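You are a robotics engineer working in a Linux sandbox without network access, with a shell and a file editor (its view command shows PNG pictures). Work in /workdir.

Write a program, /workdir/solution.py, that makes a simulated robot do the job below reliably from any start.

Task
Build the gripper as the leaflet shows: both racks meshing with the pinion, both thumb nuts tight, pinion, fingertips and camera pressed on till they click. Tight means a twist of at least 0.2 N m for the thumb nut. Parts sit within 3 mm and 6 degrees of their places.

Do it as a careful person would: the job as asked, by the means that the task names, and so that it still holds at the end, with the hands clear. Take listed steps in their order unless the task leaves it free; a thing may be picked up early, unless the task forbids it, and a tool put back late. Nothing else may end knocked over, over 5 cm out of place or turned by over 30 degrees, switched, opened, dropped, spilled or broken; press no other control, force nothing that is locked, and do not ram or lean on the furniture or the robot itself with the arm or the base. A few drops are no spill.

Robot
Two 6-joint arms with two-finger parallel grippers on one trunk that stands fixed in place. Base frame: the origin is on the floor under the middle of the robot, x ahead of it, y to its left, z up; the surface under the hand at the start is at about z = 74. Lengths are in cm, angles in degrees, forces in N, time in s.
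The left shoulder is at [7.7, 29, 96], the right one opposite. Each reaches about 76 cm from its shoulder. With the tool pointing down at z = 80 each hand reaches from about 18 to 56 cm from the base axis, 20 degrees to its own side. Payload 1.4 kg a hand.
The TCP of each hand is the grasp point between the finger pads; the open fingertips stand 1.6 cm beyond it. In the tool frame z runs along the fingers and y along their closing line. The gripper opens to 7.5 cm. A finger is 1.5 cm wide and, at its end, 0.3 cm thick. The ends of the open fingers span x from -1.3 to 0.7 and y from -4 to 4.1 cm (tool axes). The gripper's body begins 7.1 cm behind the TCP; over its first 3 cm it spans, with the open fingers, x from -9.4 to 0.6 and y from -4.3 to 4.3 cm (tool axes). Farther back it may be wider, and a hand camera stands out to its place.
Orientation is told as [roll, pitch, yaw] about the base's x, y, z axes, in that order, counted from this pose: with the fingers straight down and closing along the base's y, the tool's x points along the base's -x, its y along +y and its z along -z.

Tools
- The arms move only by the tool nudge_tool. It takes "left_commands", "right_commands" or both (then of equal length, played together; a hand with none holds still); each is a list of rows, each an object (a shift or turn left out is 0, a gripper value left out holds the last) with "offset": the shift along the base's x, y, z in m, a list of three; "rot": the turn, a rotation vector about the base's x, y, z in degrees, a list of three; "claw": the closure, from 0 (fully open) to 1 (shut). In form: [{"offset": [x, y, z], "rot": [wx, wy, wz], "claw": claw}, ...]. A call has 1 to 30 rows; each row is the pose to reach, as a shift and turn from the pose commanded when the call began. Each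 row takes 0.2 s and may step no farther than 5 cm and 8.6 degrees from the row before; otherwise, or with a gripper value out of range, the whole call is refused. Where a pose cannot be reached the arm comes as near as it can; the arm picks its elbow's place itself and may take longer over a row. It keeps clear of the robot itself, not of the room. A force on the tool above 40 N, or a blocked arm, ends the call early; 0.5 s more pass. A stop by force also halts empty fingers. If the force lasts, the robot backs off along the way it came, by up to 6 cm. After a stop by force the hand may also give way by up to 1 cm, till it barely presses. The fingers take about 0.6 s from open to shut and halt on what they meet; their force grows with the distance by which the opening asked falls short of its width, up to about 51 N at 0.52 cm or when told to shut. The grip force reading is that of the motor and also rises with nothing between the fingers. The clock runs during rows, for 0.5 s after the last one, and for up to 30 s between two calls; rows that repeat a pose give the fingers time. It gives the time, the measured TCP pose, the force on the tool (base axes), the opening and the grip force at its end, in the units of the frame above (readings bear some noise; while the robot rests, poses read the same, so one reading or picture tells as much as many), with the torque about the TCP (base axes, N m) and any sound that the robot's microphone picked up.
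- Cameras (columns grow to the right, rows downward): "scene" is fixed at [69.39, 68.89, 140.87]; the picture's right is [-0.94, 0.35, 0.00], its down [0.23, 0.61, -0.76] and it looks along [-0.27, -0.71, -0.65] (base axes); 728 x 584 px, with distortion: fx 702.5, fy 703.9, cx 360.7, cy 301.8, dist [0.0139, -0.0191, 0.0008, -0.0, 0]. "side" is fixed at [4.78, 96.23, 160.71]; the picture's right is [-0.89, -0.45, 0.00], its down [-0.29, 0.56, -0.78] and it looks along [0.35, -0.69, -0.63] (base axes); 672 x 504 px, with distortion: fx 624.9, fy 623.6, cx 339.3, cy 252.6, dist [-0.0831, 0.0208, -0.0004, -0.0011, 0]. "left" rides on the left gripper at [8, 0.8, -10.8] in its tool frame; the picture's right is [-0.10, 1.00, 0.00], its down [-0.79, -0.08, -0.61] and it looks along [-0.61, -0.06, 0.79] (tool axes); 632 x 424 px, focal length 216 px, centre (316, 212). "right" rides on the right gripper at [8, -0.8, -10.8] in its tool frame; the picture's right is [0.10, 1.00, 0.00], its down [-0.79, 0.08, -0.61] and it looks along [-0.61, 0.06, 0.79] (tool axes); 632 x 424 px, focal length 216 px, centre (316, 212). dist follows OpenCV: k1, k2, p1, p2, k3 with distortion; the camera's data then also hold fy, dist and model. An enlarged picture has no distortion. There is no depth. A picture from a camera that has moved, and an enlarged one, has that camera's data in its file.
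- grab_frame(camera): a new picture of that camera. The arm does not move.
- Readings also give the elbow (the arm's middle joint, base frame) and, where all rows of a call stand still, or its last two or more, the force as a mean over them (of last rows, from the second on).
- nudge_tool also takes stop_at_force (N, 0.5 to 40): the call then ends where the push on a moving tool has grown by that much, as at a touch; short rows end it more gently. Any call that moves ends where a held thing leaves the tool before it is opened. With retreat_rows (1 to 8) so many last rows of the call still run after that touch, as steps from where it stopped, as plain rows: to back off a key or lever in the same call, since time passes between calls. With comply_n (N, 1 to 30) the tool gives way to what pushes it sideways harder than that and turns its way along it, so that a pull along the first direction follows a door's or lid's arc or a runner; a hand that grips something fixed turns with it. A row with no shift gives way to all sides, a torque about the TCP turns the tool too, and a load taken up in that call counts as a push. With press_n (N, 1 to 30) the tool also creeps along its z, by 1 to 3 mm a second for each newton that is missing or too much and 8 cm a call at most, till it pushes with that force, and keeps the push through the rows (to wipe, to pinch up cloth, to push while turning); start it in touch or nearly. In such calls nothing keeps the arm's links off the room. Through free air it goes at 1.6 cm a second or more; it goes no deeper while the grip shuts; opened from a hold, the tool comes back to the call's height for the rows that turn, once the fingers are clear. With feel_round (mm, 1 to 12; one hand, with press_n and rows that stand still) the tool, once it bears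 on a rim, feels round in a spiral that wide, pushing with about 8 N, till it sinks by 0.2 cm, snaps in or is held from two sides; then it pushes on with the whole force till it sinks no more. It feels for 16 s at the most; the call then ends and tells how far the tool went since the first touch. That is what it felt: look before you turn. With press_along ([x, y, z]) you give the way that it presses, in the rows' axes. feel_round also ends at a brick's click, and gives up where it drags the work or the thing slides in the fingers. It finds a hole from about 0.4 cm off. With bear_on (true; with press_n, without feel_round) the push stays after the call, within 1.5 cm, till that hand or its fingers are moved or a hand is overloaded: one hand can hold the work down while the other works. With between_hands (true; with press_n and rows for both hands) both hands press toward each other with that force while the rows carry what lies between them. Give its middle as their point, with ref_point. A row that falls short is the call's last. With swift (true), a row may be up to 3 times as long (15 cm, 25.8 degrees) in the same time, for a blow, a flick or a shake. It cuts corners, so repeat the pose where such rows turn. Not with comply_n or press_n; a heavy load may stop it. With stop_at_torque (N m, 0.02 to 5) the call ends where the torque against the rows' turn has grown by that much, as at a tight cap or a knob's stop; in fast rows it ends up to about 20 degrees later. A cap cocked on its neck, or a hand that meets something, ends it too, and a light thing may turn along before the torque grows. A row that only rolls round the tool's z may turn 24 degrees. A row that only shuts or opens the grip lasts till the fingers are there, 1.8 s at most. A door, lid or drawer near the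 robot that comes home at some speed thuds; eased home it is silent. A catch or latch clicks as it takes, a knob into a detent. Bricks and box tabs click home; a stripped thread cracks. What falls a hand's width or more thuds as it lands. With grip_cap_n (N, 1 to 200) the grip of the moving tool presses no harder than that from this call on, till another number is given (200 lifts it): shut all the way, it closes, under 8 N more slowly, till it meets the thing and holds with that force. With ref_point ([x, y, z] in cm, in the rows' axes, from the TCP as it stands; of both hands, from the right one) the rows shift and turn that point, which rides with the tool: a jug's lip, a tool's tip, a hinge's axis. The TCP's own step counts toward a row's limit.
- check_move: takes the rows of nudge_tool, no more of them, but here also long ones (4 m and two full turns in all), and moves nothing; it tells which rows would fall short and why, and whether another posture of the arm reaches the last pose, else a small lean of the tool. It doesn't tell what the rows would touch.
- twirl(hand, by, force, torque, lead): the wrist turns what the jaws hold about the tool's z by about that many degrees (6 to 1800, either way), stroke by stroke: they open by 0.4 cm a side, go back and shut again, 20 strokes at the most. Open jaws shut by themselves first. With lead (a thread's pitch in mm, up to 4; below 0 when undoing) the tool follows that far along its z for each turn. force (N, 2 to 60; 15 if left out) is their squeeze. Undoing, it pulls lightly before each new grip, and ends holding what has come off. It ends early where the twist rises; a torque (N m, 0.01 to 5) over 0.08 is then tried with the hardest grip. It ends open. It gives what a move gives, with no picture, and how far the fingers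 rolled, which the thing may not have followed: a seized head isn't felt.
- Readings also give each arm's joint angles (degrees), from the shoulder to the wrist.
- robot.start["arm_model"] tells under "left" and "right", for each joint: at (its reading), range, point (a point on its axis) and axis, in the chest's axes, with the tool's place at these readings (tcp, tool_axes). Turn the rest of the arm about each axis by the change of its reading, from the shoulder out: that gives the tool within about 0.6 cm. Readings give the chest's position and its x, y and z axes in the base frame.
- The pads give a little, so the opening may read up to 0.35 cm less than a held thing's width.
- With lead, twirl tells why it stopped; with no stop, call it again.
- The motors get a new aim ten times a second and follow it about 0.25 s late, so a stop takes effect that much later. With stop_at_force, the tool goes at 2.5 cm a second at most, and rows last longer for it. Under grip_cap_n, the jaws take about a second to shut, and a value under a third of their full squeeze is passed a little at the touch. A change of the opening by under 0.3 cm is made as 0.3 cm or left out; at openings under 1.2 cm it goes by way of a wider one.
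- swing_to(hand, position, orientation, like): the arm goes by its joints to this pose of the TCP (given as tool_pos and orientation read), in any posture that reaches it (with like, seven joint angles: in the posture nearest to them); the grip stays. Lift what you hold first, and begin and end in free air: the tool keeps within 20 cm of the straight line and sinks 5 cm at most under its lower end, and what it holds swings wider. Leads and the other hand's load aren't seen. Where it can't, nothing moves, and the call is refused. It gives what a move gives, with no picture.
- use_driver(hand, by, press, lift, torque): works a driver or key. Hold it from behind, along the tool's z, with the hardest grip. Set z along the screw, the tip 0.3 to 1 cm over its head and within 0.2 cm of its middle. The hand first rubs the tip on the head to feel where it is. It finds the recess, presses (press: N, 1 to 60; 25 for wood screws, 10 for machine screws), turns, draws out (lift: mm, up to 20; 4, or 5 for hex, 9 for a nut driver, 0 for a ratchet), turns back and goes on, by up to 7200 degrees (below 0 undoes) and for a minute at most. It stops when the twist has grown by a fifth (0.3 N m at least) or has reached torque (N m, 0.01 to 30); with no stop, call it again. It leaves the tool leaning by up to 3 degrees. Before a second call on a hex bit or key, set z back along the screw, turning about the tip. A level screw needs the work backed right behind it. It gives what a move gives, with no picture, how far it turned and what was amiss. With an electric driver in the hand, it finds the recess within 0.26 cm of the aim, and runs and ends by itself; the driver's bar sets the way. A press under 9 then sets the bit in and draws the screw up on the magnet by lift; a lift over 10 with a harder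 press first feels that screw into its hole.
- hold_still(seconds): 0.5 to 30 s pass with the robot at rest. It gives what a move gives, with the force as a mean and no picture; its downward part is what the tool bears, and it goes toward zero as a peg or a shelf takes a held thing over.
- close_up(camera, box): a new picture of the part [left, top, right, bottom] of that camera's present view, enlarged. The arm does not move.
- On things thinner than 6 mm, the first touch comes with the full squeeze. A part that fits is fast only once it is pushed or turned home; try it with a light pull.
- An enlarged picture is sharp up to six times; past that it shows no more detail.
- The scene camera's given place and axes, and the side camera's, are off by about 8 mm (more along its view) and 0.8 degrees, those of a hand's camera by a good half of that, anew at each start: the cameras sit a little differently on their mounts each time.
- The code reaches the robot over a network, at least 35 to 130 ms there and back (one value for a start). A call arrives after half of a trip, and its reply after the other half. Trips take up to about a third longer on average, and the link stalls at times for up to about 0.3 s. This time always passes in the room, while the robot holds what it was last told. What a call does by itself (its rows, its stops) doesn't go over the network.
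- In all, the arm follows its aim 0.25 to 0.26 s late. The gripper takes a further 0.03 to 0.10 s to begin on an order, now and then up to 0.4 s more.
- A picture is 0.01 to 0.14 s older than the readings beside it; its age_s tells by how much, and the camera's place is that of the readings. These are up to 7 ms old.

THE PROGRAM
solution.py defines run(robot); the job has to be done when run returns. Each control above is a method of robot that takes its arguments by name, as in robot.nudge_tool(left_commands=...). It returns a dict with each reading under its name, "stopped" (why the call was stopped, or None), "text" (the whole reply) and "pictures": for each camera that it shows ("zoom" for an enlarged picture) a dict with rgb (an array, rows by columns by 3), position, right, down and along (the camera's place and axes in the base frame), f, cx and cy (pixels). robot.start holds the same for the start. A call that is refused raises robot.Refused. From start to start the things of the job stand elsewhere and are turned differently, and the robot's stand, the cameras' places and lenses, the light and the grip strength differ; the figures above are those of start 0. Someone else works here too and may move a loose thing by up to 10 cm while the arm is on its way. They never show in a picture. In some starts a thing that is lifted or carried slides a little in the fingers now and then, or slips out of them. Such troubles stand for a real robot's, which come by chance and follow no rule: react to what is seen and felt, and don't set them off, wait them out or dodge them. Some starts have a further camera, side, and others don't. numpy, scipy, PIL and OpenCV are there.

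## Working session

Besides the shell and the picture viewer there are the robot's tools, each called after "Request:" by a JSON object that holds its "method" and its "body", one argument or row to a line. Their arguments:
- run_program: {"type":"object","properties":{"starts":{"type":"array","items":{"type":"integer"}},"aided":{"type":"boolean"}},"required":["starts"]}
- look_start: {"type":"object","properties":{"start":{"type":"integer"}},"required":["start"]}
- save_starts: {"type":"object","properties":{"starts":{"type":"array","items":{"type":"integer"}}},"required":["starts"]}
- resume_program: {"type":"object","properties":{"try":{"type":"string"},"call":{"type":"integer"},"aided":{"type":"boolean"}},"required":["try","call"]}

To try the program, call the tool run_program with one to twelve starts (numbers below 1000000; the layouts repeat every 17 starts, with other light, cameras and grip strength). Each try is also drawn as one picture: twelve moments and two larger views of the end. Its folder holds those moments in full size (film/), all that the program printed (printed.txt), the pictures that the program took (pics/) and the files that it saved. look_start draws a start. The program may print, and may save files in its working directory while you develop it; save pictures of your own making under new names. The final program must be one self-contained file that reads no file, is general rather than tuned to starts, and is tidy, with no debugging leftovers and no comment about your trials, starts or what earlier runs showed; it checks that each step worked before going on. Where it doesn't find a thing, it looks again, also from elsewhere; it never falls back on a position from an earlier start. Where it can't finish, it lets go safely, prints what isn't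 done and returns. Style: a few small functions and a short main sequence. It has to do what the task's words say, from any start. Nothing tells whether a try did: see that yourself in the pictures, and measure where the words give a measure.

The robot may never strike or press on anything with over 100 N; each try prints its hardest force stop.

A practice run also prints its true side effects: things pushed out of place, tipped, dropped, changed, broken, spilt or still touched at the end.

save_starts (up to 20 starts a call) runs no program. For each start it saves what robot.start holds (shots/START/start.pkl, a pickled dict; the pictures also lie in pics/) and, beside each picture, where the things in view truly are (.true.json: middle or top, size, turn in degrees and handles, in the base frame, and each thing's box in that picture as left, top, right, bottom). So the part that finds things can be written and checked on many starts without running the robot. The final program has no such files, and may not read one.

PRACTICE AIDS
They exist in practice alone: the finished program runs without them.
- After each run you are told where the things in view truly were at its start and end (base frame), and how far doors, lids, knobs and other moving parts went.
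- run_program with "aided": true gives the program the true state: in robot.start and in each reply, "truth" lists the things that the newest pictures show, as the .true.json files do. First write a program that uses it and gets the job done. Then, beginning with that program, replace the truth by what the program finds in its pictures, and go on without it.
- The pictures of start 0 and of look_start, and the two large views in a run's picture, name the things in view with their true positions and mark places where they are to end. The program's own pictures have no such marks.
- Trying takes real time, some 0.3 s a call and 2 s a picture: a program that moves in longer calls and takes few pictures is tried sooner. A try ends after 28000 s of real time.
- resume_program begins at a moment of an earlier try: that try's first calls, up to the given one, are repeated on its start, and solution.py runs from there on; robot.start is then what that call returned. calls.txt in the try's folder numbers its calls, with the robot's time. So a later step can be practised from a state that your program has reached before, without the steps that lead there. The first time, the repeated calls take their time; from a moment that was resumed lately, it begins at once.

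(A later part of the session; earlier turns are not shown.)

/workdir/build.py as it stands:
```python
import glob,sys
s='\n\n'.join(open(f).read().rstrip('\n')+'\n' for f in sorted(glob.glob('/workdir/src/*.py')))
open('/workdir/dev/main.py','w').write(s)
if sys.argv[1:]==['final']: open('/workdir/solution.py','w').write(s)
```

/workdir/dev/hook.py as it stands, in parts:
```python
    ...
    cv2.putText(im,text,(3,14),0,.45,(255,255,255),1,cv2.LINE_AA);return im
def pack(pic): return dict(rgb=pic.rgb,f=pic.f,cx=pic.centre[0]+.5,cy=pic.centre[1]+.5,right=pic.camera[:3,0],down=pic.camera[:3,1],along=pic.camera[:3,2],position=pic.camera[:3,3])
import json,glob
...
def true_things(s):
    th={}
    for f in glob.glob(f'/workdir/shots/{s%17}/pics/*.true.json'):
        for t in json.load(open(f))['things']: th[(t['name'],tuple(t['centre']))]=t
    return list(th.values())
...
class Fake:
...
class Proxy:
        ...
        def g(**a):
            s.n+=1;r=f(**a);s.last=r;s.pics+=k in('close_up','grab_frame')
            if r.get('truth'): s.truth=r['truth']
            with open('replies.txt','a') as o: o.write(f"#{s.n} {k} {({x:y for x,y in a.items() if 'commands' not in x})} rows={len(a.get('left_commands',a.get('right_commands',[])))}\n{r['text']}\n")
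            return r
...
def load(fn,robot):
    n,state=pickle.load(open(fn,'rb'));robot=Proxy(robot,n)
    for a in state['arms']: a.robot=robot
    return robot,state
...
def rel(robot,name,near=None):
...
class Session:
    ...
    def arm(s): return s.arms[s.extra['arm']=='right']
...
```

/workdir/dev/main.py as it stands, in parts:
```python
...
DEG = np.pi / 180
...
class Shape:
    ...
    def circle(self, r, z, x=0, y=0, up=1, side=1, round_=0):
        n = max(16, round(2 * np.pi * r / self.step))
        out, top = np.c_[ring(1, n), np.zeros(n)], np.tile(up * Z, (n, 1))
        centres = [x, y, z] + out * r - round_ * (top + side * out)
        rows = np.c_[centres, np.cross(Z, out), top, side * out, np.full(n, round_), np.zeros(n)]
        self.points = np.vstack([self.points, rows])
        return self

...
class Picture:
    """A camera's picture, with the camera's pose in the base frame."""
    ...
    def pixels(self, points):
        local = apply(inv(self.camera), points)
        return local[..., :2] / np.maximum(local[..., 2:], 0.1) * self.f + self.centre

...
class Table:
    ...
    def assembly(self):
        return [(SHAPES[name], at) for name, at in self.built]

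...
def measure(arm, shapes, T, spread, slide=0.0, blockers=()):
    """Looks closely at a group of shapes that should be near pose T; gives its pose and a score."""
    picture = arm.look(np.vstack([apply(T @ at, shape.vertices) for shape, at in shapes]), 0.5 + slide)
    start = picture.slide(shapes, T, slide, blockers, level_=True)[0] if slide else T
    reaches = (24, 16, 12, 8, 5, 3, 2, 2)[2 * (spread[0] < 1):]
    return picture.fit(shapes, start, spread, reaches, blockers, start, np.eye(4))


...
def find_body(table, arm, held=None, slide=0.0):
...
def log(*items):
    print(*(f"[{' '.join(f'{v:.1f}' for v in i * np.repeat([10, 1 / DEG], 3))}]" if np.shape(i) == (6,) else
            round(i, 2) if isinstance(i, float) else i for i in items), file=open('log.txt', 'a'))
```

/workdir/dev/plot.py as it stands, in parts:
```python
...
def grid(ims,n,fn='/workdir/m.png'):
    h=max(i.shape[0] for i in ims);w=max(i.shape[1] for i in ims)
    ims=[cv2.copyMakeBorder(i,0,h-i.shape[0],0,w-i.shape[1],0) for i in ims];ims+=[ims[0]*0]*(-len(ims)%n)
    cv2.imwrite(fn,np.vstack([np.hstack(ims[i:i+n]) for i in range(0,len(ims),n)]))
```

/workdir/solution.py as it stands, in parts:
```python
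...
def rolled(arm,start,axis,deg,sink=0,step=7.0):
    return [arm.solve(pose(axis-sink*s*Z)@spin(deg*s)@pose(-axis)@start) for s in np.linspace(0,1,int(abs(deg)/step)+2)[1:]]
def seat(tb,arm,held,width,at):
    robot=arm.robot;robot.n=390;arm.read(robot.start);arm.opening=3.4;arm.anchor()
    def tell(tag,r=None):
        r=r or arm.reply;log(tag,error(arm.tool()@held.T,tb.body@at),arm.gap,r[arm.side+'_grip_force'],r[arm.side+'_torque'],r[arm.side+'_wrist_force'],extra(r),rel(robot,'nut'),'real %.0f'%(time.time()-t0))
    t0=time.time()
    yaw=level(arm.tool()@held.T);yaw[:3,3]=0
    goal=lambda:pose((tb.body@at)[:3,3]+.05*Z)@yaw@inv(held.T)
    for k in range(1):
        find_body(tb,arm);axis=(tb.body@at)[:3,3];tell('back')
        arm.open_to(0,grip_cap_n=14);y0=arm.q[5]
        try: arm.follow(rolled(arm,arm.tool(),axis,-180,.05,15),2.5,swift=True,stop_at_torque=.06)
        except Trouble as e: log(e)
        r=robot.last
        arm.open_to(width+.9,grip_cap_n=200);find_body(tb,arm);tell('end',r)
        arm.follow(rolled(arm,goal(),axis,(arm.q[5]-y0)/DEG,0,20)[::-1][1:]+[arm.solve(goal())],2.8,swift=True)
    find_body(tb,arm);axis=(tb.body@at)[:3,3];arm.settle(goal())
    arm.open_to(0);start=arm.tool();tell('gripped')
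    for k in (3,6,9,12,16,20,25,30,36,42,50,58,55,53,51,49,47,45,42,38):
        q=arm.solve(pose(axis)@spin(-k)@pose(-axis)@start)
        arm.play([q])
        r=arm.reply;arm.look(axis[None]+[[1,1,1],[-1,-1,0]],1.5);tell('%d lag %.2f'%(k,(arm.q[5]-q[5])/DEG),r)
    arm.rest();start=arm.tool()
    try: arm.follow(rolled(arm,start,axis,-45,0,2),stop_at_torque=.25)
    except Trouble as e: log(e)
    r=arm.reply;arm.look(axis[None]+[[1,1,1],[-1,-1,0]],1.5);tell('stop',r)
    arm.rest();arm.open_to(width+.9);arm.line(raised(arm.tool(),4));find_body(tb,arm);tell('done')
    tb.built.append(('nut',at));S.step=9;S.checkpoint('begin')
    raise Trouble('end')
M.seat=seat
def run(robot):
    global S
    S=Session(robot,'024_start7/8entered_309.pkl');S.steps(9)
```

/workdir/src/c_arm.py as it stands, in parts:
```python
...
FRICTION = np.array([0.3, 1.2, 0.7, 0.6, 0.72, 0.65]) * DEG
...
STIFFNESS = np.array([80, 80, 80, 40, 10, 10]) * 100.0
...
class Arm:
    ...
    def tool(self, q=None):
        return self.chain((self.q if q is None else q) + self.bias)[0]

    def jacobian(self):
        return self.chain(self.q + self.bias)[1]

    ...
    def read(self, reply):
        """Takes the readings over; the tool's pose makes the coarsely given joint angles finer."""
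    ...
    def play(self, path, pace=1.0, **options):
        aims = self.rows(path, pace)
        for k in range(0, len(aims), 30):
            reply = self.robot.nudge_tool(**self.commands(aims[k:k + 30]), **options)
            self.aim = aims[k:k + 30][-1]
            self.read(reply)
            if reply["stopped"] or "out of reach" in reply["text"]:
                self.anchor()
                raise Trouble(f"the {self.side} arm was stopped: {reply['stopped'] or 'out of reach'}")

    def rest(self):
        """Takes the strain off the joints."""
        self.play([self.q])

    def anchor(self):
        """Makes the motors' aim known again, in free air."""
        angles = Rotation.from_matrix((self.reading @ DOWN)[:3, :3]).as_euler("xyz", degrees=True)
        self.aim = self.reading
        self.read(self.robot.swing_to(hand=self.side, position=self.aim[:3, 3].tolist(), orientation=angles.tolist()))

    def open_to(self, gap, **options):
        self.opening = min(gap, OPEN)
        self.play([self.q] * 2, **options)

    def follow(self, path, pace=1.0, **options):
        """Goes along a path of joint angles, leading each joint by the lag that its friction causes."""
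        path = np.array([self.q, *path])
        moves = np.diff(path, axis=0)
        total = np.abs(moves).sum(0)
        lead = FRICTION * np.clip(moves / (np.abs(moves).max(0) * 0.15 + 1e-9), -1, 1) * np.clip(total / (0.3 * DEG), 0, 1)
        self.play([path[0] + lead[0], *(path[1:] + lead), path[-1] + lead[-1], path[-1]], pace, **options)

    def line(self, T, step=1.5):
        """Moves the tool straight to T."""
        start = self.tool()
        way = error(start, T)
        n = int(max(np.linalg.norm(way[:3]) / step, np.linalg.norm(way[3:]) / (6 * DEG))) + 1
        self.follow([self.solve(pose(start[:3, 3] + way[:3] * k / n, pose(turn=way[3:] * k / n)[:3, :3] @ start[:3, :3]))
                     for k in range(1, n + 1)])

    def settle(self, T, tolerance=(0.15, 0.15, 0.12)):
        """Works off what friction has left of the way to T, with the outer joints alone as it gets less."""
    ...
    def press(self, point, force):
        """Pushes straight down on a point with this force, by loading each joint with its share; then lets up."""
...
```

```bash
cd /workdir
python3 - <<'E'
s=open('src/c_arm.py').read()
s=s.replace('''    def follow(self, path, pace=1.0, **options):''','''    def follow(self, path, pace=1.0, load=0, **options):''').replace('''self.play([path[0] + lead[0], *(path[1:] + lead), path[-1] + lead[-1], path[-1]], pace, **options)''','''self.play([*(np.vstack([path[:1], path[1:], path[-1:]]) + np.vstack([lead[:1], lead, lead[-1:]]) + load), path[-1]], pace, **options)''')
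open('src/c_arm.py','w').write(s)
s=open('solution.py').read()
a=s.index("    find_body(tb,arm);axis=(tb.body@at)[:3,3];arm.settle(goal())");b=s.index("    arm.rest();arm.open_to(width+.9);arm.line")
s=s[:a]+'''    def load(force):
        J=arm.jacobian();l=-force*(J[2]+np.cross(J[3:].T,axis-arm.tool()[:3,3])[:,2])/STIFFNESS
        return l+FRICTION*np.clip(l/FRICTION,-1,1)*[0,1,.5,0,0,0]
    for F,tq in((11,.25),(11,.3),(14,.35),(18,.45),(18,.2)):
        arm.line(goal());find_body(tb,arm);axis=(tb.body@at)[:3,3];arm.settle(goal())
        arm.open_to(0);start=arm.tool();L=load(F);arm.play([arm.q+L*s for s in(.5,1)]);tell('gripped %s %s'%(F,tq))
        try: arm.play([q+L for q in rolled(arm,start,axis,-44,0,1.5)],stop_at_torque=tq)
        except Trouble as e: log(e)
        r=[r for r in REP if 'nudge' in r[0]][-1][1];arm.rest();arm.open_to(width+.9);find_body(tb,arm);tell('stop',r)
'''+s[b:]
s=s.replace("def run(robot):","REP=[]\n_ga=Proxy.__getattr__\ndef ga(s,k):\n    f=_ga(s,k)\n    def g(**a):\n        r=f(**a);REP.append((k,r));return r\n    return g\nProxy.__getattr__=ga\ndef run(robot):")
open('solution.py','w').write(s)
E
python3 build.py
```

```text
(no output)
```

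Request:
{"method": "resume_program", "body": {
  "try": "026_start7",
  "call": 390,
  "aided": true
}}

```text
start 7: the program ran to its end; ended at 761 s after 35 calls; force stops 0; side effects: none; picture: runs/029_start7/film.png
truly, at the start (base frame, cm): gripper body middle [39.0, 20.5, 77.8], turned 119.0 degrees; servo middle [28.2, 40.9, 76.2], turned 92.0 degrees; ball bearing middle [27.2, 31.7, 75.5], turned -65.0 degrees; cover plate middle [36.2, 6.9, 75.7], turned -2.0 degrees; gear rack middle [46.7, 39.1, 76.4], turned 62.0 degrees; black spacer middle [38.5, 45.3, 75.1], turned -174.0 degrees; gripper finger middle [54.9, 15.6, 77.0], turned -87.0 degrees; gear rack middle [56.4, 37.1, 76.4], turned -87.0 degrees; black spacer middle [49.8, 23.1, 75.1], turned -166.0 degrees; gripper finger middle [57.1, -8.0, 77.0], turned -55.0 degrees; brass pinion middle [40.1, 53.4, 74.9], turned 79.0 degrees; thumb nut middle [23.3, 23.2, 74.6], turned -121.0 degrees; rubber fingertip middle [39.9, -11.5, 74.7], turned -160.0 degrees; thumb nut middle [21.5, 18.0, 74.6], turned 17.0 degrees; rubber fingertip middle [31.5, -7.1, 74.7], turned -28.0 degrees; wrist camera middle [46.1, 31.9, 74.8], turned 101.0 degrees
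truly, at the end (base frame, cm): gripper body middle [38.1, 20.2, 77.8], turned 111.0 degrees; servo middle [36.9, 20.8, 76.7], turned 111.0 degrees; ball bearing middle [37.3, 19.9, 79.7], turned -122.0 degrees; cover plate middle [37.2, 19.9, 79.8], turned -69.0 degrees; gear rack middle [38.9, 20.4, 79.1], turned -69.0 degrees; gripper finger middle [54.9, 15.6, 77.0], turned -87.0 degrees; gear rack middle [35.7, 19.0, 79.1], turned 110.0 degrees; black spacer middle [35.4, 24.7, 78.3], turned 166.0 degrees; gripper finger middle [57.1, -8.0, 77.0], turned -55.0 degrees; brass pinion middle [37.2, 19.9, 79.3], turned -117.0 degrees; thumb nut middle [35.4, 24.7, 80.8], turned -56.0 degrees; rubber fingertip middle [39.9, -11.5, 74.7], turned -160.0 degrees; thumb nut middle [21.5, 18.0, 74.6], turned 17.0 degrees; rubber fingertip middle [31.5, -7.1, 74.7], turned -28.0 degrees; wrist camera middle [46.1, 31.9, 74.8], turned 101.0 degrees; bearing stand middle [27.4, 31.8, 74.8], turned 115.0 degrees
TROUBLE the body is not where it was (5.17 -0.04 foot 6.2 top 7.5 yaw -167 tilt 0) body [38.1, 20.2, 77.8] 111.0
```

```bash
cd /workdir; cat $(ls -d runs/* | tail -1)/log.txt | cut -c1-290 | sed 's/foot 6.2 top 7.5//; s/tilt 0//' | grep -v '^body'
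```

```text
back [0.9 2.2 -1.6 -0.2 -0.2 0.7] 3.39 0.0 [0.03, 0.0, 0.0] [-0.9, -0.5, 0.0] t: 708.7 (5.16 -0.01  yaw -102 ) body [39.0, 20.6, 77.8] 120.0 real 1
end [-0.4 -0.5 -0.8 -1.1 0.0 178.8] 3.39 12.0 [-0.13, -0.04, 0.14] [-2.2, 0.6, 0.1] t: 716.6 (5.19 -0.05  yaw -128 ) body [38.9, 20.6, 77.8] 119.0 real 12
gripped 11 0.25 [0.5 -0.1 0.5 -0.6 -0.4 0.2] 2.35 54.3 [0.1, 0.17, 0.01] [-2.7, -1.1, 13.3] t: 726.1 (5.23 0.04  yaw -128 ) body [39.0, 20.6, 77.8] 119.0 real 19
the left arm was stopped: stopped in row 11 (left hand): the torque grew by the amount asked; the commanded pose is now the measured one
stop [0.4 1.3 -0.9 0.3 -0.5 9.8] 3.36 54.2 [0.19, -0.1, -0.05] [0.7, -0.1, 0.2] t: 730.8 | stopped in row 11 (left hand): the torque grew by the amount asked; the commanded pose is now the measured one (5.26 -0.01  yaw -137 ) body [38.9, 20.5, 77.8] 118.0 real 31
gripped 11 0.3 [0.7 -0.3 2.1 -0.6 -0.7 -0.9] 2.32 53.7 [0.08, -0.11, -0.03] [-2.5, 1.2, 13.6] t: 737.9 (5.17 0.04  yaw -137 ) body [38.9, 20.6, 77.8] 118.0 real 36
the left arm was stopped: stopped in row 7 (left hand): the torque grew by the amount asked; the commanded pose is now the measured one
stop [-0.4 0.1 0.7 0.1 -0.8 3.9] 3.42 54.4 [0.3, -0.01, -0.01] [1.2, 0.0, 0.7] t: 741.3 | stopped in row 7 (left hand): the torque grew by the amount asked; the commanded pose is now the measured one (5.21 -0.10  yaw -139 ) body [38.8, 20.5, 77.8] 118.0 real 47
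gripped 14 0.35 [1.0 -0.6 2.2 0.0 -0.7 -1.4] 2.35 54.3 [0.01, 0.07, -0.02] [-2.0, 0.5, 16.2] t: 749.6 (5.17 0.04  yaw -139 ) body [38.8, 20.6, 77.8] 118.0 real 52
```

```bash
cd /workdir && grep -v '^right_\|^chest\|elbow' runs/029_start7/replies.txt | tail -62 | cut -c1-200; grep -il 'crack\|heard' runs/02[6-9]*/*.txt
```

```text
#419 nudge_tool {} rows=4
t: 747.6
left_tool_pos: [35.8, 24.86, 81.9]
left_orientation: [-1.2, -0.3, 63.2]
left_wrist_force: [-0.2, -1.0, -0.3]
left_torque: [0.0, 0.0, 0.04]
left_finger_gap: 3.42
left_grip_force: 0.0
left_joint angles: [2.1, 19.8, 0.0, 120.1, 38.9, 89.8, 65.3]
left joints allow a turn about the tool's z of: [190.0, -50.0]
#420 nudge_tool {} rows=2
t: 748.6
left_tool_pos: [35.83, 24.84, 81.9]
left_orientation: [-1.3, -0.3, 63.2]
left_wrist_force: [0.3, -1.6, -0.1]
left_torque: [-0.07, 0.05, -0.01]
left_finger_gap: 2.35
left_grip_force: 53.4
left_joint angles: [2.1, 19.8, 0.0, 120.2, 38.8, 89.7, 65.3]
left joints allow a turn about the tool's z of: [190.0, -50.0]
#421 nudge_tool {} rows=2
t: 749.6
left_tool_pos: [35.74, 24.93, 81.73]
left_orientation: [-0.9, -0.5, 63.2]
left_wrist_force: [-2.0, 0.5, 16.2]
left_torque: [0.01, 0.07, -0.02]
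left_finger_gap: 2.35
left_grip_force: 54.3
left_joint angles: [2.1, 20.0, 0.0, 120.2, 38.7, 90.1, 65.3]
left joints allow a turn about the tool's z of: [190.0, -50.0]
#422 nudge_tool {'stop_at_torque': 0.35} rows=30
t: 759.5
left_tool_pos: [35.45, 24.66, 81.62]
left_orientation: [-1.0, -0.3, 21.5]
left_wrist_force: [2.0, -0.2, 14.7]
left_torque: [0.18, 0.39, 0.14]
left_finger_gap: 2.32
left_grip_force: 53.8
left_joint angles: [6.0, 24.1, 0.0, 114.6, 40.6, 89.3, 27.5]
left joints allow a turn about the tool's z of: [150.0, -90.0]
#423 nudge_tool {} rows=1
t: 760.3
left_tool_pos: [35.51, 24.57, 81.74]
left_orientation: [-1.3, -0.3, 21.4]
left_wrist_force: [0.1, 0.5, 2.2]
left_torque: [0.35, 0.05, -0.04]
left_finger_gap: 2.32
left_grip_force: 53.5
left_joint angles: [6.0, 23.9, 0.0, 114.5, 40.7, 89.0, 27.4]
left joints allow a turn about the tool's z of: [150.0, -90.0]
#424 nudge_tool {} rows=2
t: 761.3
left_tool_pos: [35.57, 24.5, 81.79]
left_orientation: [-1.6, -0.3, 21.5]
left_wrist_force: [-0.6, -1.0, 0.6]
left_torque: [-0.05, 0.01, -0.01]
left_finger_gap: 3.42
left_grip_force: 0.1
left_joint angles: [6.0, 23.9, 0.0, 114.4, 40.7, 88.7, 27.4]
left joints allow a turn about the tool's z of: [150.0, -90.0]
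#425 close_up {'camera': 'left', 'box': [131, 109, 351, 257]} rows=0
2.86 times; it has an f, cx and cy of its own
```

View /workdir/runs/029_start7/fits.png

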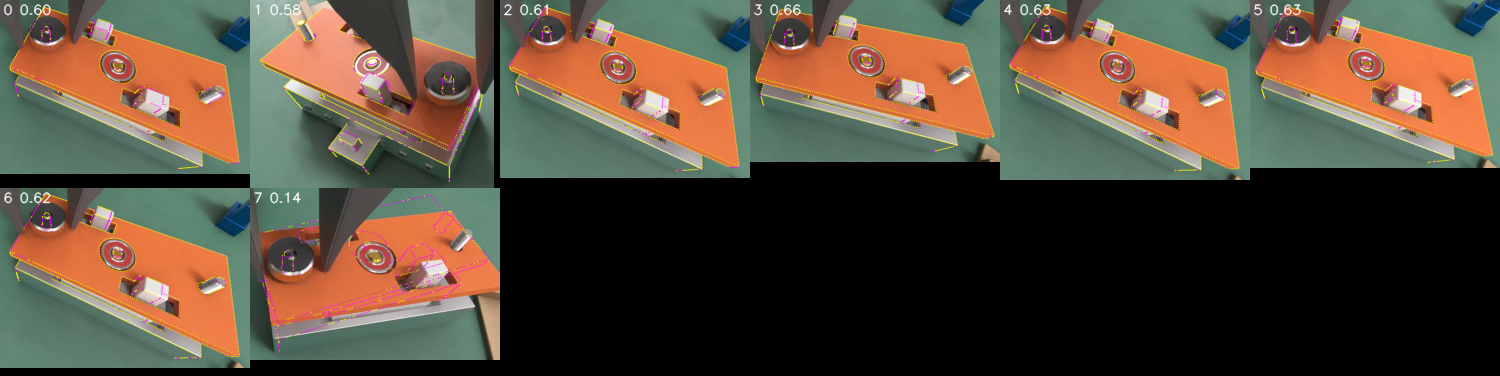

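```bash
cd /workdir && python3 - <<'E'
s=open('src/c_arm.py').read()
s=s.replace('''            if reply["stopped"] or "out of reach" in reply["text"]:
                self.anchor()
''','''            if reply["stopped"] or "out of reach" in reply["text"]:
                self.aim = self.reading
                if "now the measured one" not in reply["text"]:
                    self.anchor()
''')
open('src/c_arm.py','w').write(s)
s=open('solution.py').read()
a=s.index("    for F,tq in((11");b=s.index("    arm.rest();arm.open_to(width+.9);arm.line")
s=s[:a]+'''    def body():
        T,sc=measure(arm,tb.assembly(),tb.body,[1.1,1.1,.2,.01,.01,.15],1.0);tb.body=T
    for F,tq,ang in((11,.25,-30),(11,.2,-30),(11,.1,15),(11,.15,15),(11,.2,15),(11,.25,-30),(14,.35,-40),(11,.1,-20),(11,.2,-20),(11,.25,-20),(11,.3,-20),(11,.1,15),(11,.2,15)):
        arm.line(goal());body();axis=(tb.body@at)[:3,3];arm.settle(goal())
        arm.open_to(0);start=arm.tool();L=load(F);arm.play([arm.q+L*s for s in(.5,1)]);q0=arm.q
        try: arm.play([q+L for q in rolled(arm,start,axis,ang,0,1.5)],stop_at_torque=tq);st='-'
        except Trouble as e: st='STOP'
        r=arm.reply;arm.rest();arm.open_to(width+.9);body();log(F,tq,ang,st,'rolled %.1f'%((arm.q[5]-q0[5])/DEG),r['left_torque'],arm.sounds,rel(robot,'nut'))
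'''+s[b:]
open('solution.py','w').write(s)
E
python3 build.py
```

```text
(no output)
```

Request:
{"method": "resume_program", "body": {
  "try": "026_start7",
  "call": 390,
  "aided": true
}}

```text
start 7: the program ran to its end; ended at 887 s after 145 calls; force stops 0; side effects: none; picture: runs/030_start7/film.png
truly, at the start (base frame, cm): gripper body middle [39.0, 20.5, 77.8], turned 119.0 degrees; servo middle [28.2, 40.9, 76.2], turned 92.0 degrees; ball bearing middle [27.2, 31.7, 75.5], turned -65.0 degrees; cover plate middle [36.2, 6.9, 75.7], turned -2.0 degrees; gear rack middle [46.7, 39.1, 76.4], turned 62.0 degrees; black spacer middle [38.5, 45.3, 75.1], turned -174.0 degrees; gripper finger middle [54.9, 15.6, 77.0], turned -87.0 degrees; gear rack middle [56.4, 37.1, 76.4], turned -87.0 degrees; black spacer middle [49.8, 23.1, 75.1], turned -166.0 degrees; gripper finger middle [57.1, -8.0, 77.0], turned -55.0 degrees; brass pinion middle [40.1, 53.4, 74.9], turned 79.0 degrees; thumb nut middle [23.3, 23.2, 74.6], turned -121.0 degrees; rubber fingertip middle [39.9, -11.5, 74.7], turned -160.0 degrees; thumb nut middle [21.5, 18.0, 74.6], turned 17.0 degrees; rubber fingertip middle [31.5, -7.1, 74.7], turned -28.0 degrees; wrist camera middle [46.1, 31.9, 74.8], turned 101.0 degrees
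truly, at the end (base frame, cm): gripper body middle [38.4, 21.0, 77.8], turned 120.0 degrees; servo middle [37.1, 21.4, 76.7], turned 120.0 degrees; ball bearing middle [37.6, 20.6, 79.7], turned -113.0 degrees; cover plate middle [37.6, 20.5, 79.8], turned -60.0 degrees; gear rack middle [39.1, 21.3, 79.1], turned -59.0 degrees; gripper finger middle [54.9, 15.6, 77.0], turned -87.0 degrees; gear rack middle [36.3, 19.4, 79.1], turned 120.0 degrees; black spacer middle [35.0, 25.0, 78.3], turned 176.0 degrees; gripper finger middle [57.1, -8.0, 77.0], turned -55.0 degrees; brass pinion middle [37.6, 20.6, 79.3], turned -108.0 degrees; thumb nut middle [35.0, 25.0, 80.8], turned -30.0 degrees; rubber fingertip middle [39.9, -11.5, 74.7], turned -160.0 degrees; thumb nut middle [21.5, 18.0, 74.6], turned 17.0 degrees; rubber fingertip middle [31.5, -7.1, 74.7], turned -28.0 degrees; wrist camera middle [46.1, 31.9, 74.8], turned 101.0 degrees; bearing stand middle [27.4, 31.8, 74.8], turned 115.0 degrees
TROUBLE end (5.16 -0.01 foot 6.2 top 7.5 yaw -150 tilt 0) body [38.4, 21.0, 77.8] 120.0
```

```bash
cd /workdir; cat $(ls -d runs/* | tail -1)/log.txt | cut -c1-290 | sed 's/top 7.5//; s/tilt 0//' | grep -v '^body'
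```

```text
back [0.9 2.2 -1.6 -0.2 -0.2 0.7] 3.39 0.0 [0.03, 0.0, 0.0] [-0.9, -0.5, 0.0] t: 708.6 (5.16 -0.01 foot 6.2  yaw -102 ) body [39.0, 20.6, 77.8] 120.0 real 1
end [-0.1 -0.0 -0.3 -1.0 -0.2 178.6] 3.39 11.5 [-0.14, -0.03, 0.12] [-0.2, 0.3, 0.1] t: 716.7 (5.19 -0.05 foot 6.2  yaw -129 ) body [38.9, 20.6, 77.8] 119.0 real 14
11 0.25 -30 STOP rolled -5.8 [0.11, -0.14, -0.06]  (5.17 0.04 foot 6.2  yaw -135 ) body [38.9, 20.6, 77.8] 118.0
11 0.2 -30 STOP rolled -0.9 [0.18, -0.02, -0.02]  (5.27 -0.10 foot 6.2  yaw -136 ) body [38.9, 20.6, 77.8] 119.0
11 0.1 15 STOP rolled 0.4 [0.19, -0.04, 0.04]  (5.23 0.04 foot 6.2  yaw -135 ) body [38.9, 20.7, 77.8] 119.0
11 0.15 15 STOP rolled 0.8 [0.14, -0.06, 0.03]  (5.19 -0.05 foot 6.2  yaw -134 ) body [38.8, 20.7, 77.8] 119.0
11 0.2 15 STOP rolled 1.3 [0.14, 0.03, 0.03]  (5.19 -0.05 foot 6.2  yaw -134 ) body [38.8, 20.7, 77.8] 119.0
11 0.25 -30 STOP rolled -2.4 [0.22, 0.01, -0.04]  (5.15 0.08 foot 6.2  yaw -136 ) body [38.8, 20.8, 77.8] 119.0
14 0.35 -40 STOP rolled -8.7 [0.27, -0.02, -0.02]  (5.19 -0.05 foot 6.2  yaw -142 ) body [38.7, 20.7, 77.8] 119.0
11 0.1 -20 STOP rolled -4.3 [0.13, -0.17, 0.01]  (5.23 0.04 foot 6.2  yaw -142 ) body [38.7, 20.8, 77.8] 119.0
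11 0.2 -20 STOP rolled -5.7 [0.15, -0.04, 0.01]  (5.23 0.04 foot 6.2  yaw -142 ) body [38.7, 20.8, 77.8] 119.0
11 0.25 -20 STOP rolled -6.5 [0.23, 0.06, -0.01]  (5.23 0.04 foot 6.2  yaw -142 ) body [38.6, 20.8, 77.8] 119.0
11 0.3 -20 - rolled -16.4 [0.19, 0.55, 0.15]  (5.25 -0.06 foot 6.2  yaw -157 ) body [38.5, 20.9, 77.8] 120.0
11 0.1 15 - rolled 12.8 [0.13, -0.15, -0.13]  (5.16 -0.01 foot 6.2  yaw -150 ) body [38.5, 21.0, 77.8] 120.0
11 0.2 15 STOP rolled 0.8 [0.15, 0.0, 0.02]  (5.16 -0.01 foot 6.2  yaw -150 ) body [38.4, 21.0, 77.8] 120.0
done [-0.5 0.4 -37.5 0.1 -0.7 -0.2] 3.39 0.0 [0.01, 0.0, 0.07] [1.8, -0.9, -0.8] t: 886.6 (5.16 -0.01 foot 6.2  yaw -150 ) body [38.4, 21.0, 77.8] 120.0 real 256
```

```bash
cd /workdir
grep -h -A14 '== rack' runs/022_start7/log.txt runs/021_start7/log.txt runs/020_start7/log.txt 2>/dev/null | grep 'enter\|seated\|TRUE\|down\|==' | cut -c1-220; grep -h TRUE runs/022_start7/log.txt | cut -c1-200
python3 -c "
import cv2
im=cv2.imread('leaflet.png');c=im[1290:1720,930:1370];cv2.imwrite('m.png',cv2.resize(c,None,fx=2.5,fy=2.5,interpolation=cv2.INTER_CUBIC))"; python3 -c "
import json;d=json.load(open('/workdir/shots/7/pics/000_scene.true.json'));print({k:(v if k!='things' else v[:3]) for k,v in d.items()})"
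```

```text
TRUE (5.23 0.04 foot 3.2 top 5.5 yaw 56 tilt 0) body [39.0, 20.5, 77.8] 119.0 real 59
TRUE (-5.11 -0.06 foot 3.2 top 5.5 yaw 91 tilt 0) (5.23 0.04 foot 3.2 top 5.5 yaw 56 tilt 0) body [39.0, 20.5, 77.8] 119.0 real 94
TRUE (0.02 0.08 foot 5.5 top 6.2 yaw -180 tilt 0) body [39.0, 20.6, 77.8] 120.0 real 152
{'time_s': 0.0, 'things': [{'name': 'gripper body', 'centre': [39.0, 20.5, 77.8], 'size': [13.2, 7.7, 7.5], 'yaw': 119.0, 'tilt': 0, 'foot_top_z': [74.0, 81.5], 'box': [348, 282, 404, 378]}, {'name': 'servo', 'centre': [28.2, 40.9, 76.2], 'size': [5.4, 2.0, 4.4], 'yaw': 92.0, 'tilt': 0, 'foot_top_z': [74.0, 78.4], 'box': [354, 445, 387, 495]}, {'name': 'ball bearing', 'centre': [27.2, 31.7, 75.5], 'size': [2.2, 2.2, 0.7], 'yaw': -65.0, 'tilt': 0, 'foot_top_z': [75.2, 75.9], 'box': [404, 414, 421, 430]}]}
```

View /workdir/m.png

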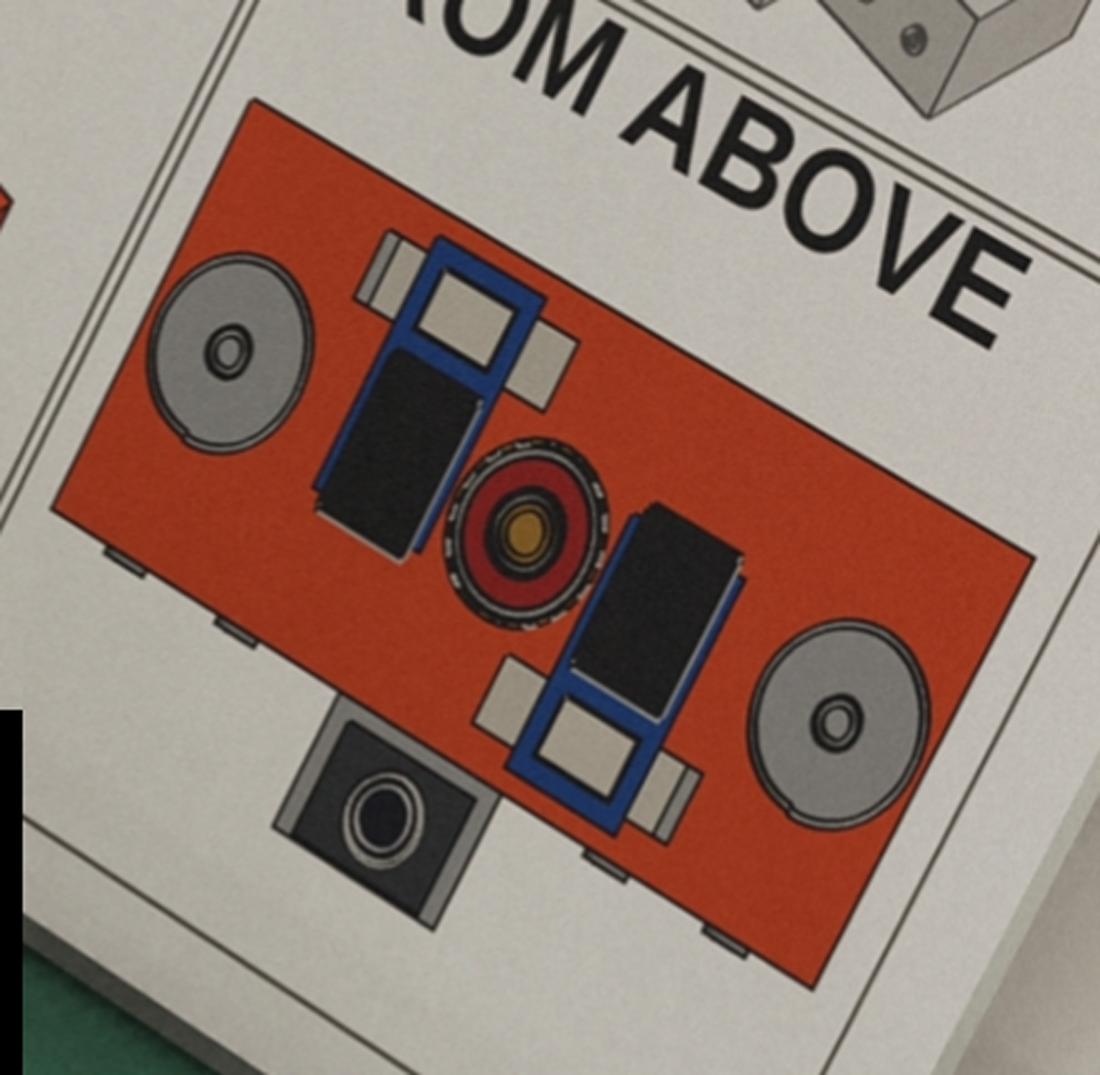

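View /workdir/runs/030_start7/film.png

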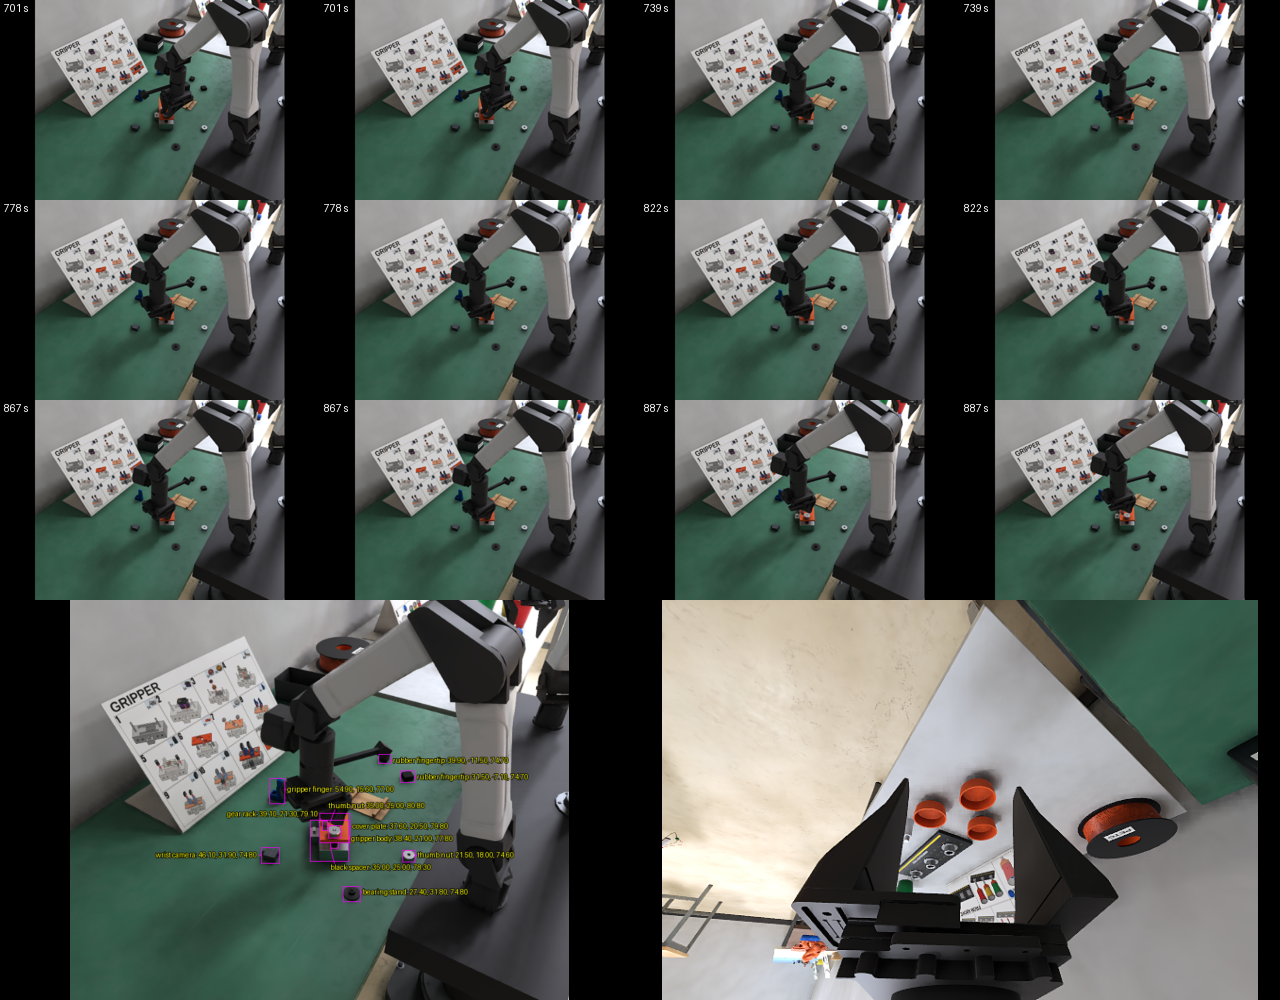

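```bash
cd /workdir && python3 -c "
import cv2,numpy as np
im=cv2.imread('m.png')
src=np.float32([[253,98],[1035,557],[814,990],[51,509]]);k=80
dst=np.float32([[-6.6,2.9],[6.6,2.9],[6.6,-2.9],[-6.6,-2.9]])*[k,-k]+[7*k,3.3*k]
H=cv2.getPerspectiveTransform(src,np.float32(dst));o=cv2.warpPerspective(im,H,(14*k,int(8.5*k)))
f=lambda *p:((cv2.perspectiveTransform(np.float32([p]),H)[0]-[7*k,3.3*k])/[k,-k]).round(2).tolist()
print('nuts',f([230,351],[836,722]),'bearing',f([526,533]))
print('back post',f([450,272],[516,310],[483,366],[418,325]));print('front post',f([570,697],[637,740],[604,796],[537,754]))
print('slots',f([390,230],[579,342],[545,411],[354,299]),f([510,654],[703,774],[668,845],[472,722]),'rack end',f([402,238],[688,766]))
print('finger',f([439,236],[547,299]),f([506,767],[616,834]))
print('camera',f([350,720],[475,798],[420,920],[290,838],[384,819]))
"; ls runs | tail -14; grep -l 'rack' runs/*/printed.txt runs/*/log.txt; grep -h 'rack\|enter\|seated\|TRUE' runs/021_start7/log.txt | cut -c1-200 | tail -24
```

```text
nuts [[-5.19, 0.01], [5.18, -0.01]] bearing [[0.0, -0.01]]
back post [[-2.73, 2.28], [-1.6, 2.29], [-1.66, 1.48], [-2.81, 1.51]]
front post [[1.65, -1.45], [2.79, -1.46], [2.73, -2.26], [1.59, -2.26]]
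slots [[-3.82, 2.35], [-0.55, 2.34], [-0.55, 1.4], [-3.85, 1.38]] [[0.59, -1.39], [3.84, -1.39], [3.86, -2.35], [0.54, -2.35]] rack end [[-3.61, 2.34], [3.6, -1.41]]
finger [[-3.12, 2.59], [-1.26, 2.6]] [[1.28, -2.6], [3.13, -2.58]]
camera [[-1.09, -3.14], [1.07, -3.13], [1.16, -4.77], [-1.1, -4.79], [0.02, -3.96]]
017_start7
018_start7
019_start7
020_start7
021_start7
022_start7
023_start7
024_start7
025_start7
026_start7
027_start7
028_start7
029_start7
030_start7
runs/001_start0/printed.txt
runs/020_start7/printed.txtgrep: runs/021_start7/log.txt: No such file or directory
```

```bash
cd /workdir && grep -h 'rack\|enter\|seated\|TRUE\|down' runs/020_start7/printed.txt | cut -c1-200 | tail -24; grep -h 'spacer\|cover\|enter\|seated\|TRUE\|down\|body' runs/022_start7/log.txt | cut -c1-200 | tail -32
```

```text
enter 10 [0.5 -0.1 0.0 0.1 -1.1 0.2] gap 0.19 sunk 0.28 [0.8 -0.8 2.8 0.1 -1.4 0.1] 
down [0.8 -0.8 -2.0 0.1 -1.4 0.1]
seated 0.65 [0.9 -0.0 -1.4 0.1 0.3 0.3]
TRUE (0.04 -0.06 foot 4.4 top 6.2 yaw 133 tilt 0) body [39.0, 20.5, 77.8] 119.0 real 137
enter 10 [0.1 -0.0 0.0 -0.3 -0.7 -0.6] gap 0.41 sunk 0.64 [1.1 -0.5 6.4 -0.6 -1.3 -0.5] 
down [1.1 -0.5 -1.6 -0.6 -1.3 -0.5]
seated 0.69 [-0.1 -0.2 0.8 -0.9 -1.6 -0.6]
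TRUE (0.09 0.03 foot 5.4 top 6.1 yaw 121 tilt 0) body [39.0, 20.5, 77.8] 119.0 real 163
== rack left True 1 lean 0.0 1.44
pick rack 0.69 [-3.1 3.7 -2.0 0.1 -0.2 -0.1]
pick rack 0.74 [-0.0 -0.1 -0.5 0.1 0.4 -0.0]
enter 5 [0.2 0.5 0.0 0.2 -0.4 -0.1] gap 0.16 sunk 0.77 [0.7 0.1 7.7 -0.2 -0.9 -0.0] 
down [0.7 0.1 -0.5 -0.2 -0.9 -0.0]
seated 0.67 [-0.6 0.5 0.1 0.8 0.5 -0.4]
TRUE (-0.08 -1.71 foot 2.7 top 7.5 yaw -180 tilt 0) body [39.0, 20.5, 77.8] 119.0 real 192
== rack left True 1 lean 10.0 9.03
pick rack 0.76 [-2.2 5.3 -1.3 0.0 -0.1 0.1]
pick rack 0.72 [-0.5 0.8 -0.4 -0.0 -0.0 0.0]
enter 1 [-0.1 -0.2 -0.0 -0.8 -0.7 -0.1] gap 0.38 sunk -0.15 [-0.6 0.7 -1.5 -0.7 -0.6 0.0] 
enter 0 [0.3 0.1 0.0 -0.8 -0.6 0.0] gap 0.25 sunk -0.13 [0.0 1.2 -1.3 -0.7 -0.5 0.1] 
enter 0 [0.4 0.3 0.0 -0.9 -0.8 0.0] gap 0.32 sunk 0.7 [-0.8 0.8 7.0 -0.8 -1.1 0.0] 
down [-0.8 0.8 -1.2 -0.8 -1.1 0.0]
seated 0.4 [0.7 0.0 -1.7 -0.7 -0.6 -0.3]
TRUE (-0.08 -1.71 foot 2.7 top 7.5 yaw -179 tilt 0) (-0.25 1.70 foot 2.7 top 7.5 yaw 0 tilt 0) body [39.0, 20.5, 77.8] 119.0 real 227
body 0.49 [0.1 0.1 0.2 0.0 -0.0 0.1]
enter 3 [-0.4 0.5 0.1 0.3 -1.0 -0.3] gap 0.18 sunk 0.14 [0.3 1.4 1.4 0.1 -1.3 -0.1] 
body 0.49 [-0.3 -0.3 -0.5 -0.2 0.2 0.0]
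enter 4 [0.1 0.1 0.0 -0.1 -1.1 -0.2] gap 0.64 sunk 0.1 [0.5 -0.4 1.0 -0.3 -1.4 -0.3] 
body 0.51 [0.5 1.4 0.4 0.4 -0.2 0.1]
enter 4 [-0.3 0.4 0.1 -0.3 -1.1 0.0] gap 0.49 sunk 0.66 [0.5 -0.4 6.6 -0.6 -1.9 -0.1] 
down [0.0 0.3 0.7 -0.2 -0.4 0.1]
body 0.5 [-0.5 0.1 0.1 -0.0 0.1 0.0]
seated 0.76 [0.7 -0.4 -0.5 0.0 -0.4 0.3]
TRUE (5.23 0.04 foot 3.2 top 5.5 yaw 56 tilt 0) body [39.0, 20.5, 77.8] 119.0 real 59
== spacer left True 1 lean 0.0 0.65
pick spacer 0.71 [-4.3 6.1 -0.8 0.2 0.3 -0.0]
pick spacer 0.7 [0.2 -1.0 -0.3 0.0 0.1 -0.0]
body 0.63 [-0.3 -0.0 1.5 0.9 0.2 0.1]
body 0.58 [-0.4 -1.3 0.2 -0.1 0.1 -0.3]
enter 3 [-0.1 0.1 0.0 0.7 -1.1 -0.8] gap 0.36 sunk 0.68 [0.5 -1.0 6.8 0.2 -1.6 -0.8] 
down [0.4 -0.0 0.0 0.2 -0.0 -0.1]
body 0.61 [0.1 0.2 -0.3 -0.4 -0.0 0.2]
seated 0.77 [-0.1 0.0 0.0 -0.3 -1.4 -2.0]
TRUE (-5.11 -0.06 foot 3.2 top 5.5 yaw 91 tilt 0) (5.23 0.04 foot 3.2 top 5.5 yaw 56 tilt 0) body [39.0, 20.5, 77.8] 119.0 real 94
== cover left True 1 lean 0.0 1.16
pick cover 0.82 [-1.8 -1.1 -0.0 -0.1 0.3 -0.3]
pick cover 0.73 [0.4 0.4 -0.1 -0.0 0.1 0.0]
body 0.81 [1.0 0.5 -1.8 -2.0 -1.0 1.0]
body 0.69 [-0.6 -0.1 1.4 1.0 0.8 0.1]
enter 1 [-0.1 -0.2 -0.0 1.0 0.6 -0.0] gap 0.37 sunk 0.02 [1.3 -0.6 0.2 0.9 0.5 -0.0] 
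body 0.6 [-0.1 -0.5 0.9 -0.1 0.3 0.0]
enter 1 [-0.1 0.3 0.1 1.4 1.2 0.0] gap 0.11 sunk 0.61 [1.4 -0.8 6.1 0.9 0.4 0.2] 
down [1.1 0.3 0.6 0.4 -0.3 0.3]
body 0.65 [-0.6 0.5 -0.8 0.1 -0.7 -0.2]
seated 0.78 [-0.2 0.0 0.5 -0.2 0.7 -0.1]
TRUE (0.02 0.08 foot 5.5 top 6.2 yaw -180 tilt 0) body [39.0, 20.6, 77.8] 120.0 real 152
```

```bash
cd /workdir
cd dev && cat > topview.py <<'E'
from hook import *
from plot import grid
ims=[]
for s in range(17):
    st=Fake(s).start;d=st['pictures']['scene'];p=M.Picture(d)
    k=2.6;xs=np.arange(95,5,-1/k);ys=np.arange(70,-70,-1/k)
    P=np.stack([*np.meshgrid(xs,ys,indexing='ij'),np.full((len(xs),len(ys)),74.)],-1)
    im=cv2.remap(p.rgb[...,::-1],p.pixels(P).astype(np.float32),None,cv2.INTER_LINEAR)
    im=(255*(im/255.)**.7).astype(np.uint8)
    for t in true_things(s): cv2.circle(im,(int((70-t['centre'][1])*k),int((95-t['centre'][0])*k)),2,(0,255,255),-1)
    for x in(30,60): cv2.line(im,(0,int((95-x)*k)),(12,int((95-x)*k)),(0,0,255))
    cv2.putText(im,'%d cam %s'%(s,np.round(d['position']).astype(int)),(3,12),0,.4,(255,255,255));ims.append(im)
grid(ims,4)
E
python3 topview.py
```

```text
(no output)
```

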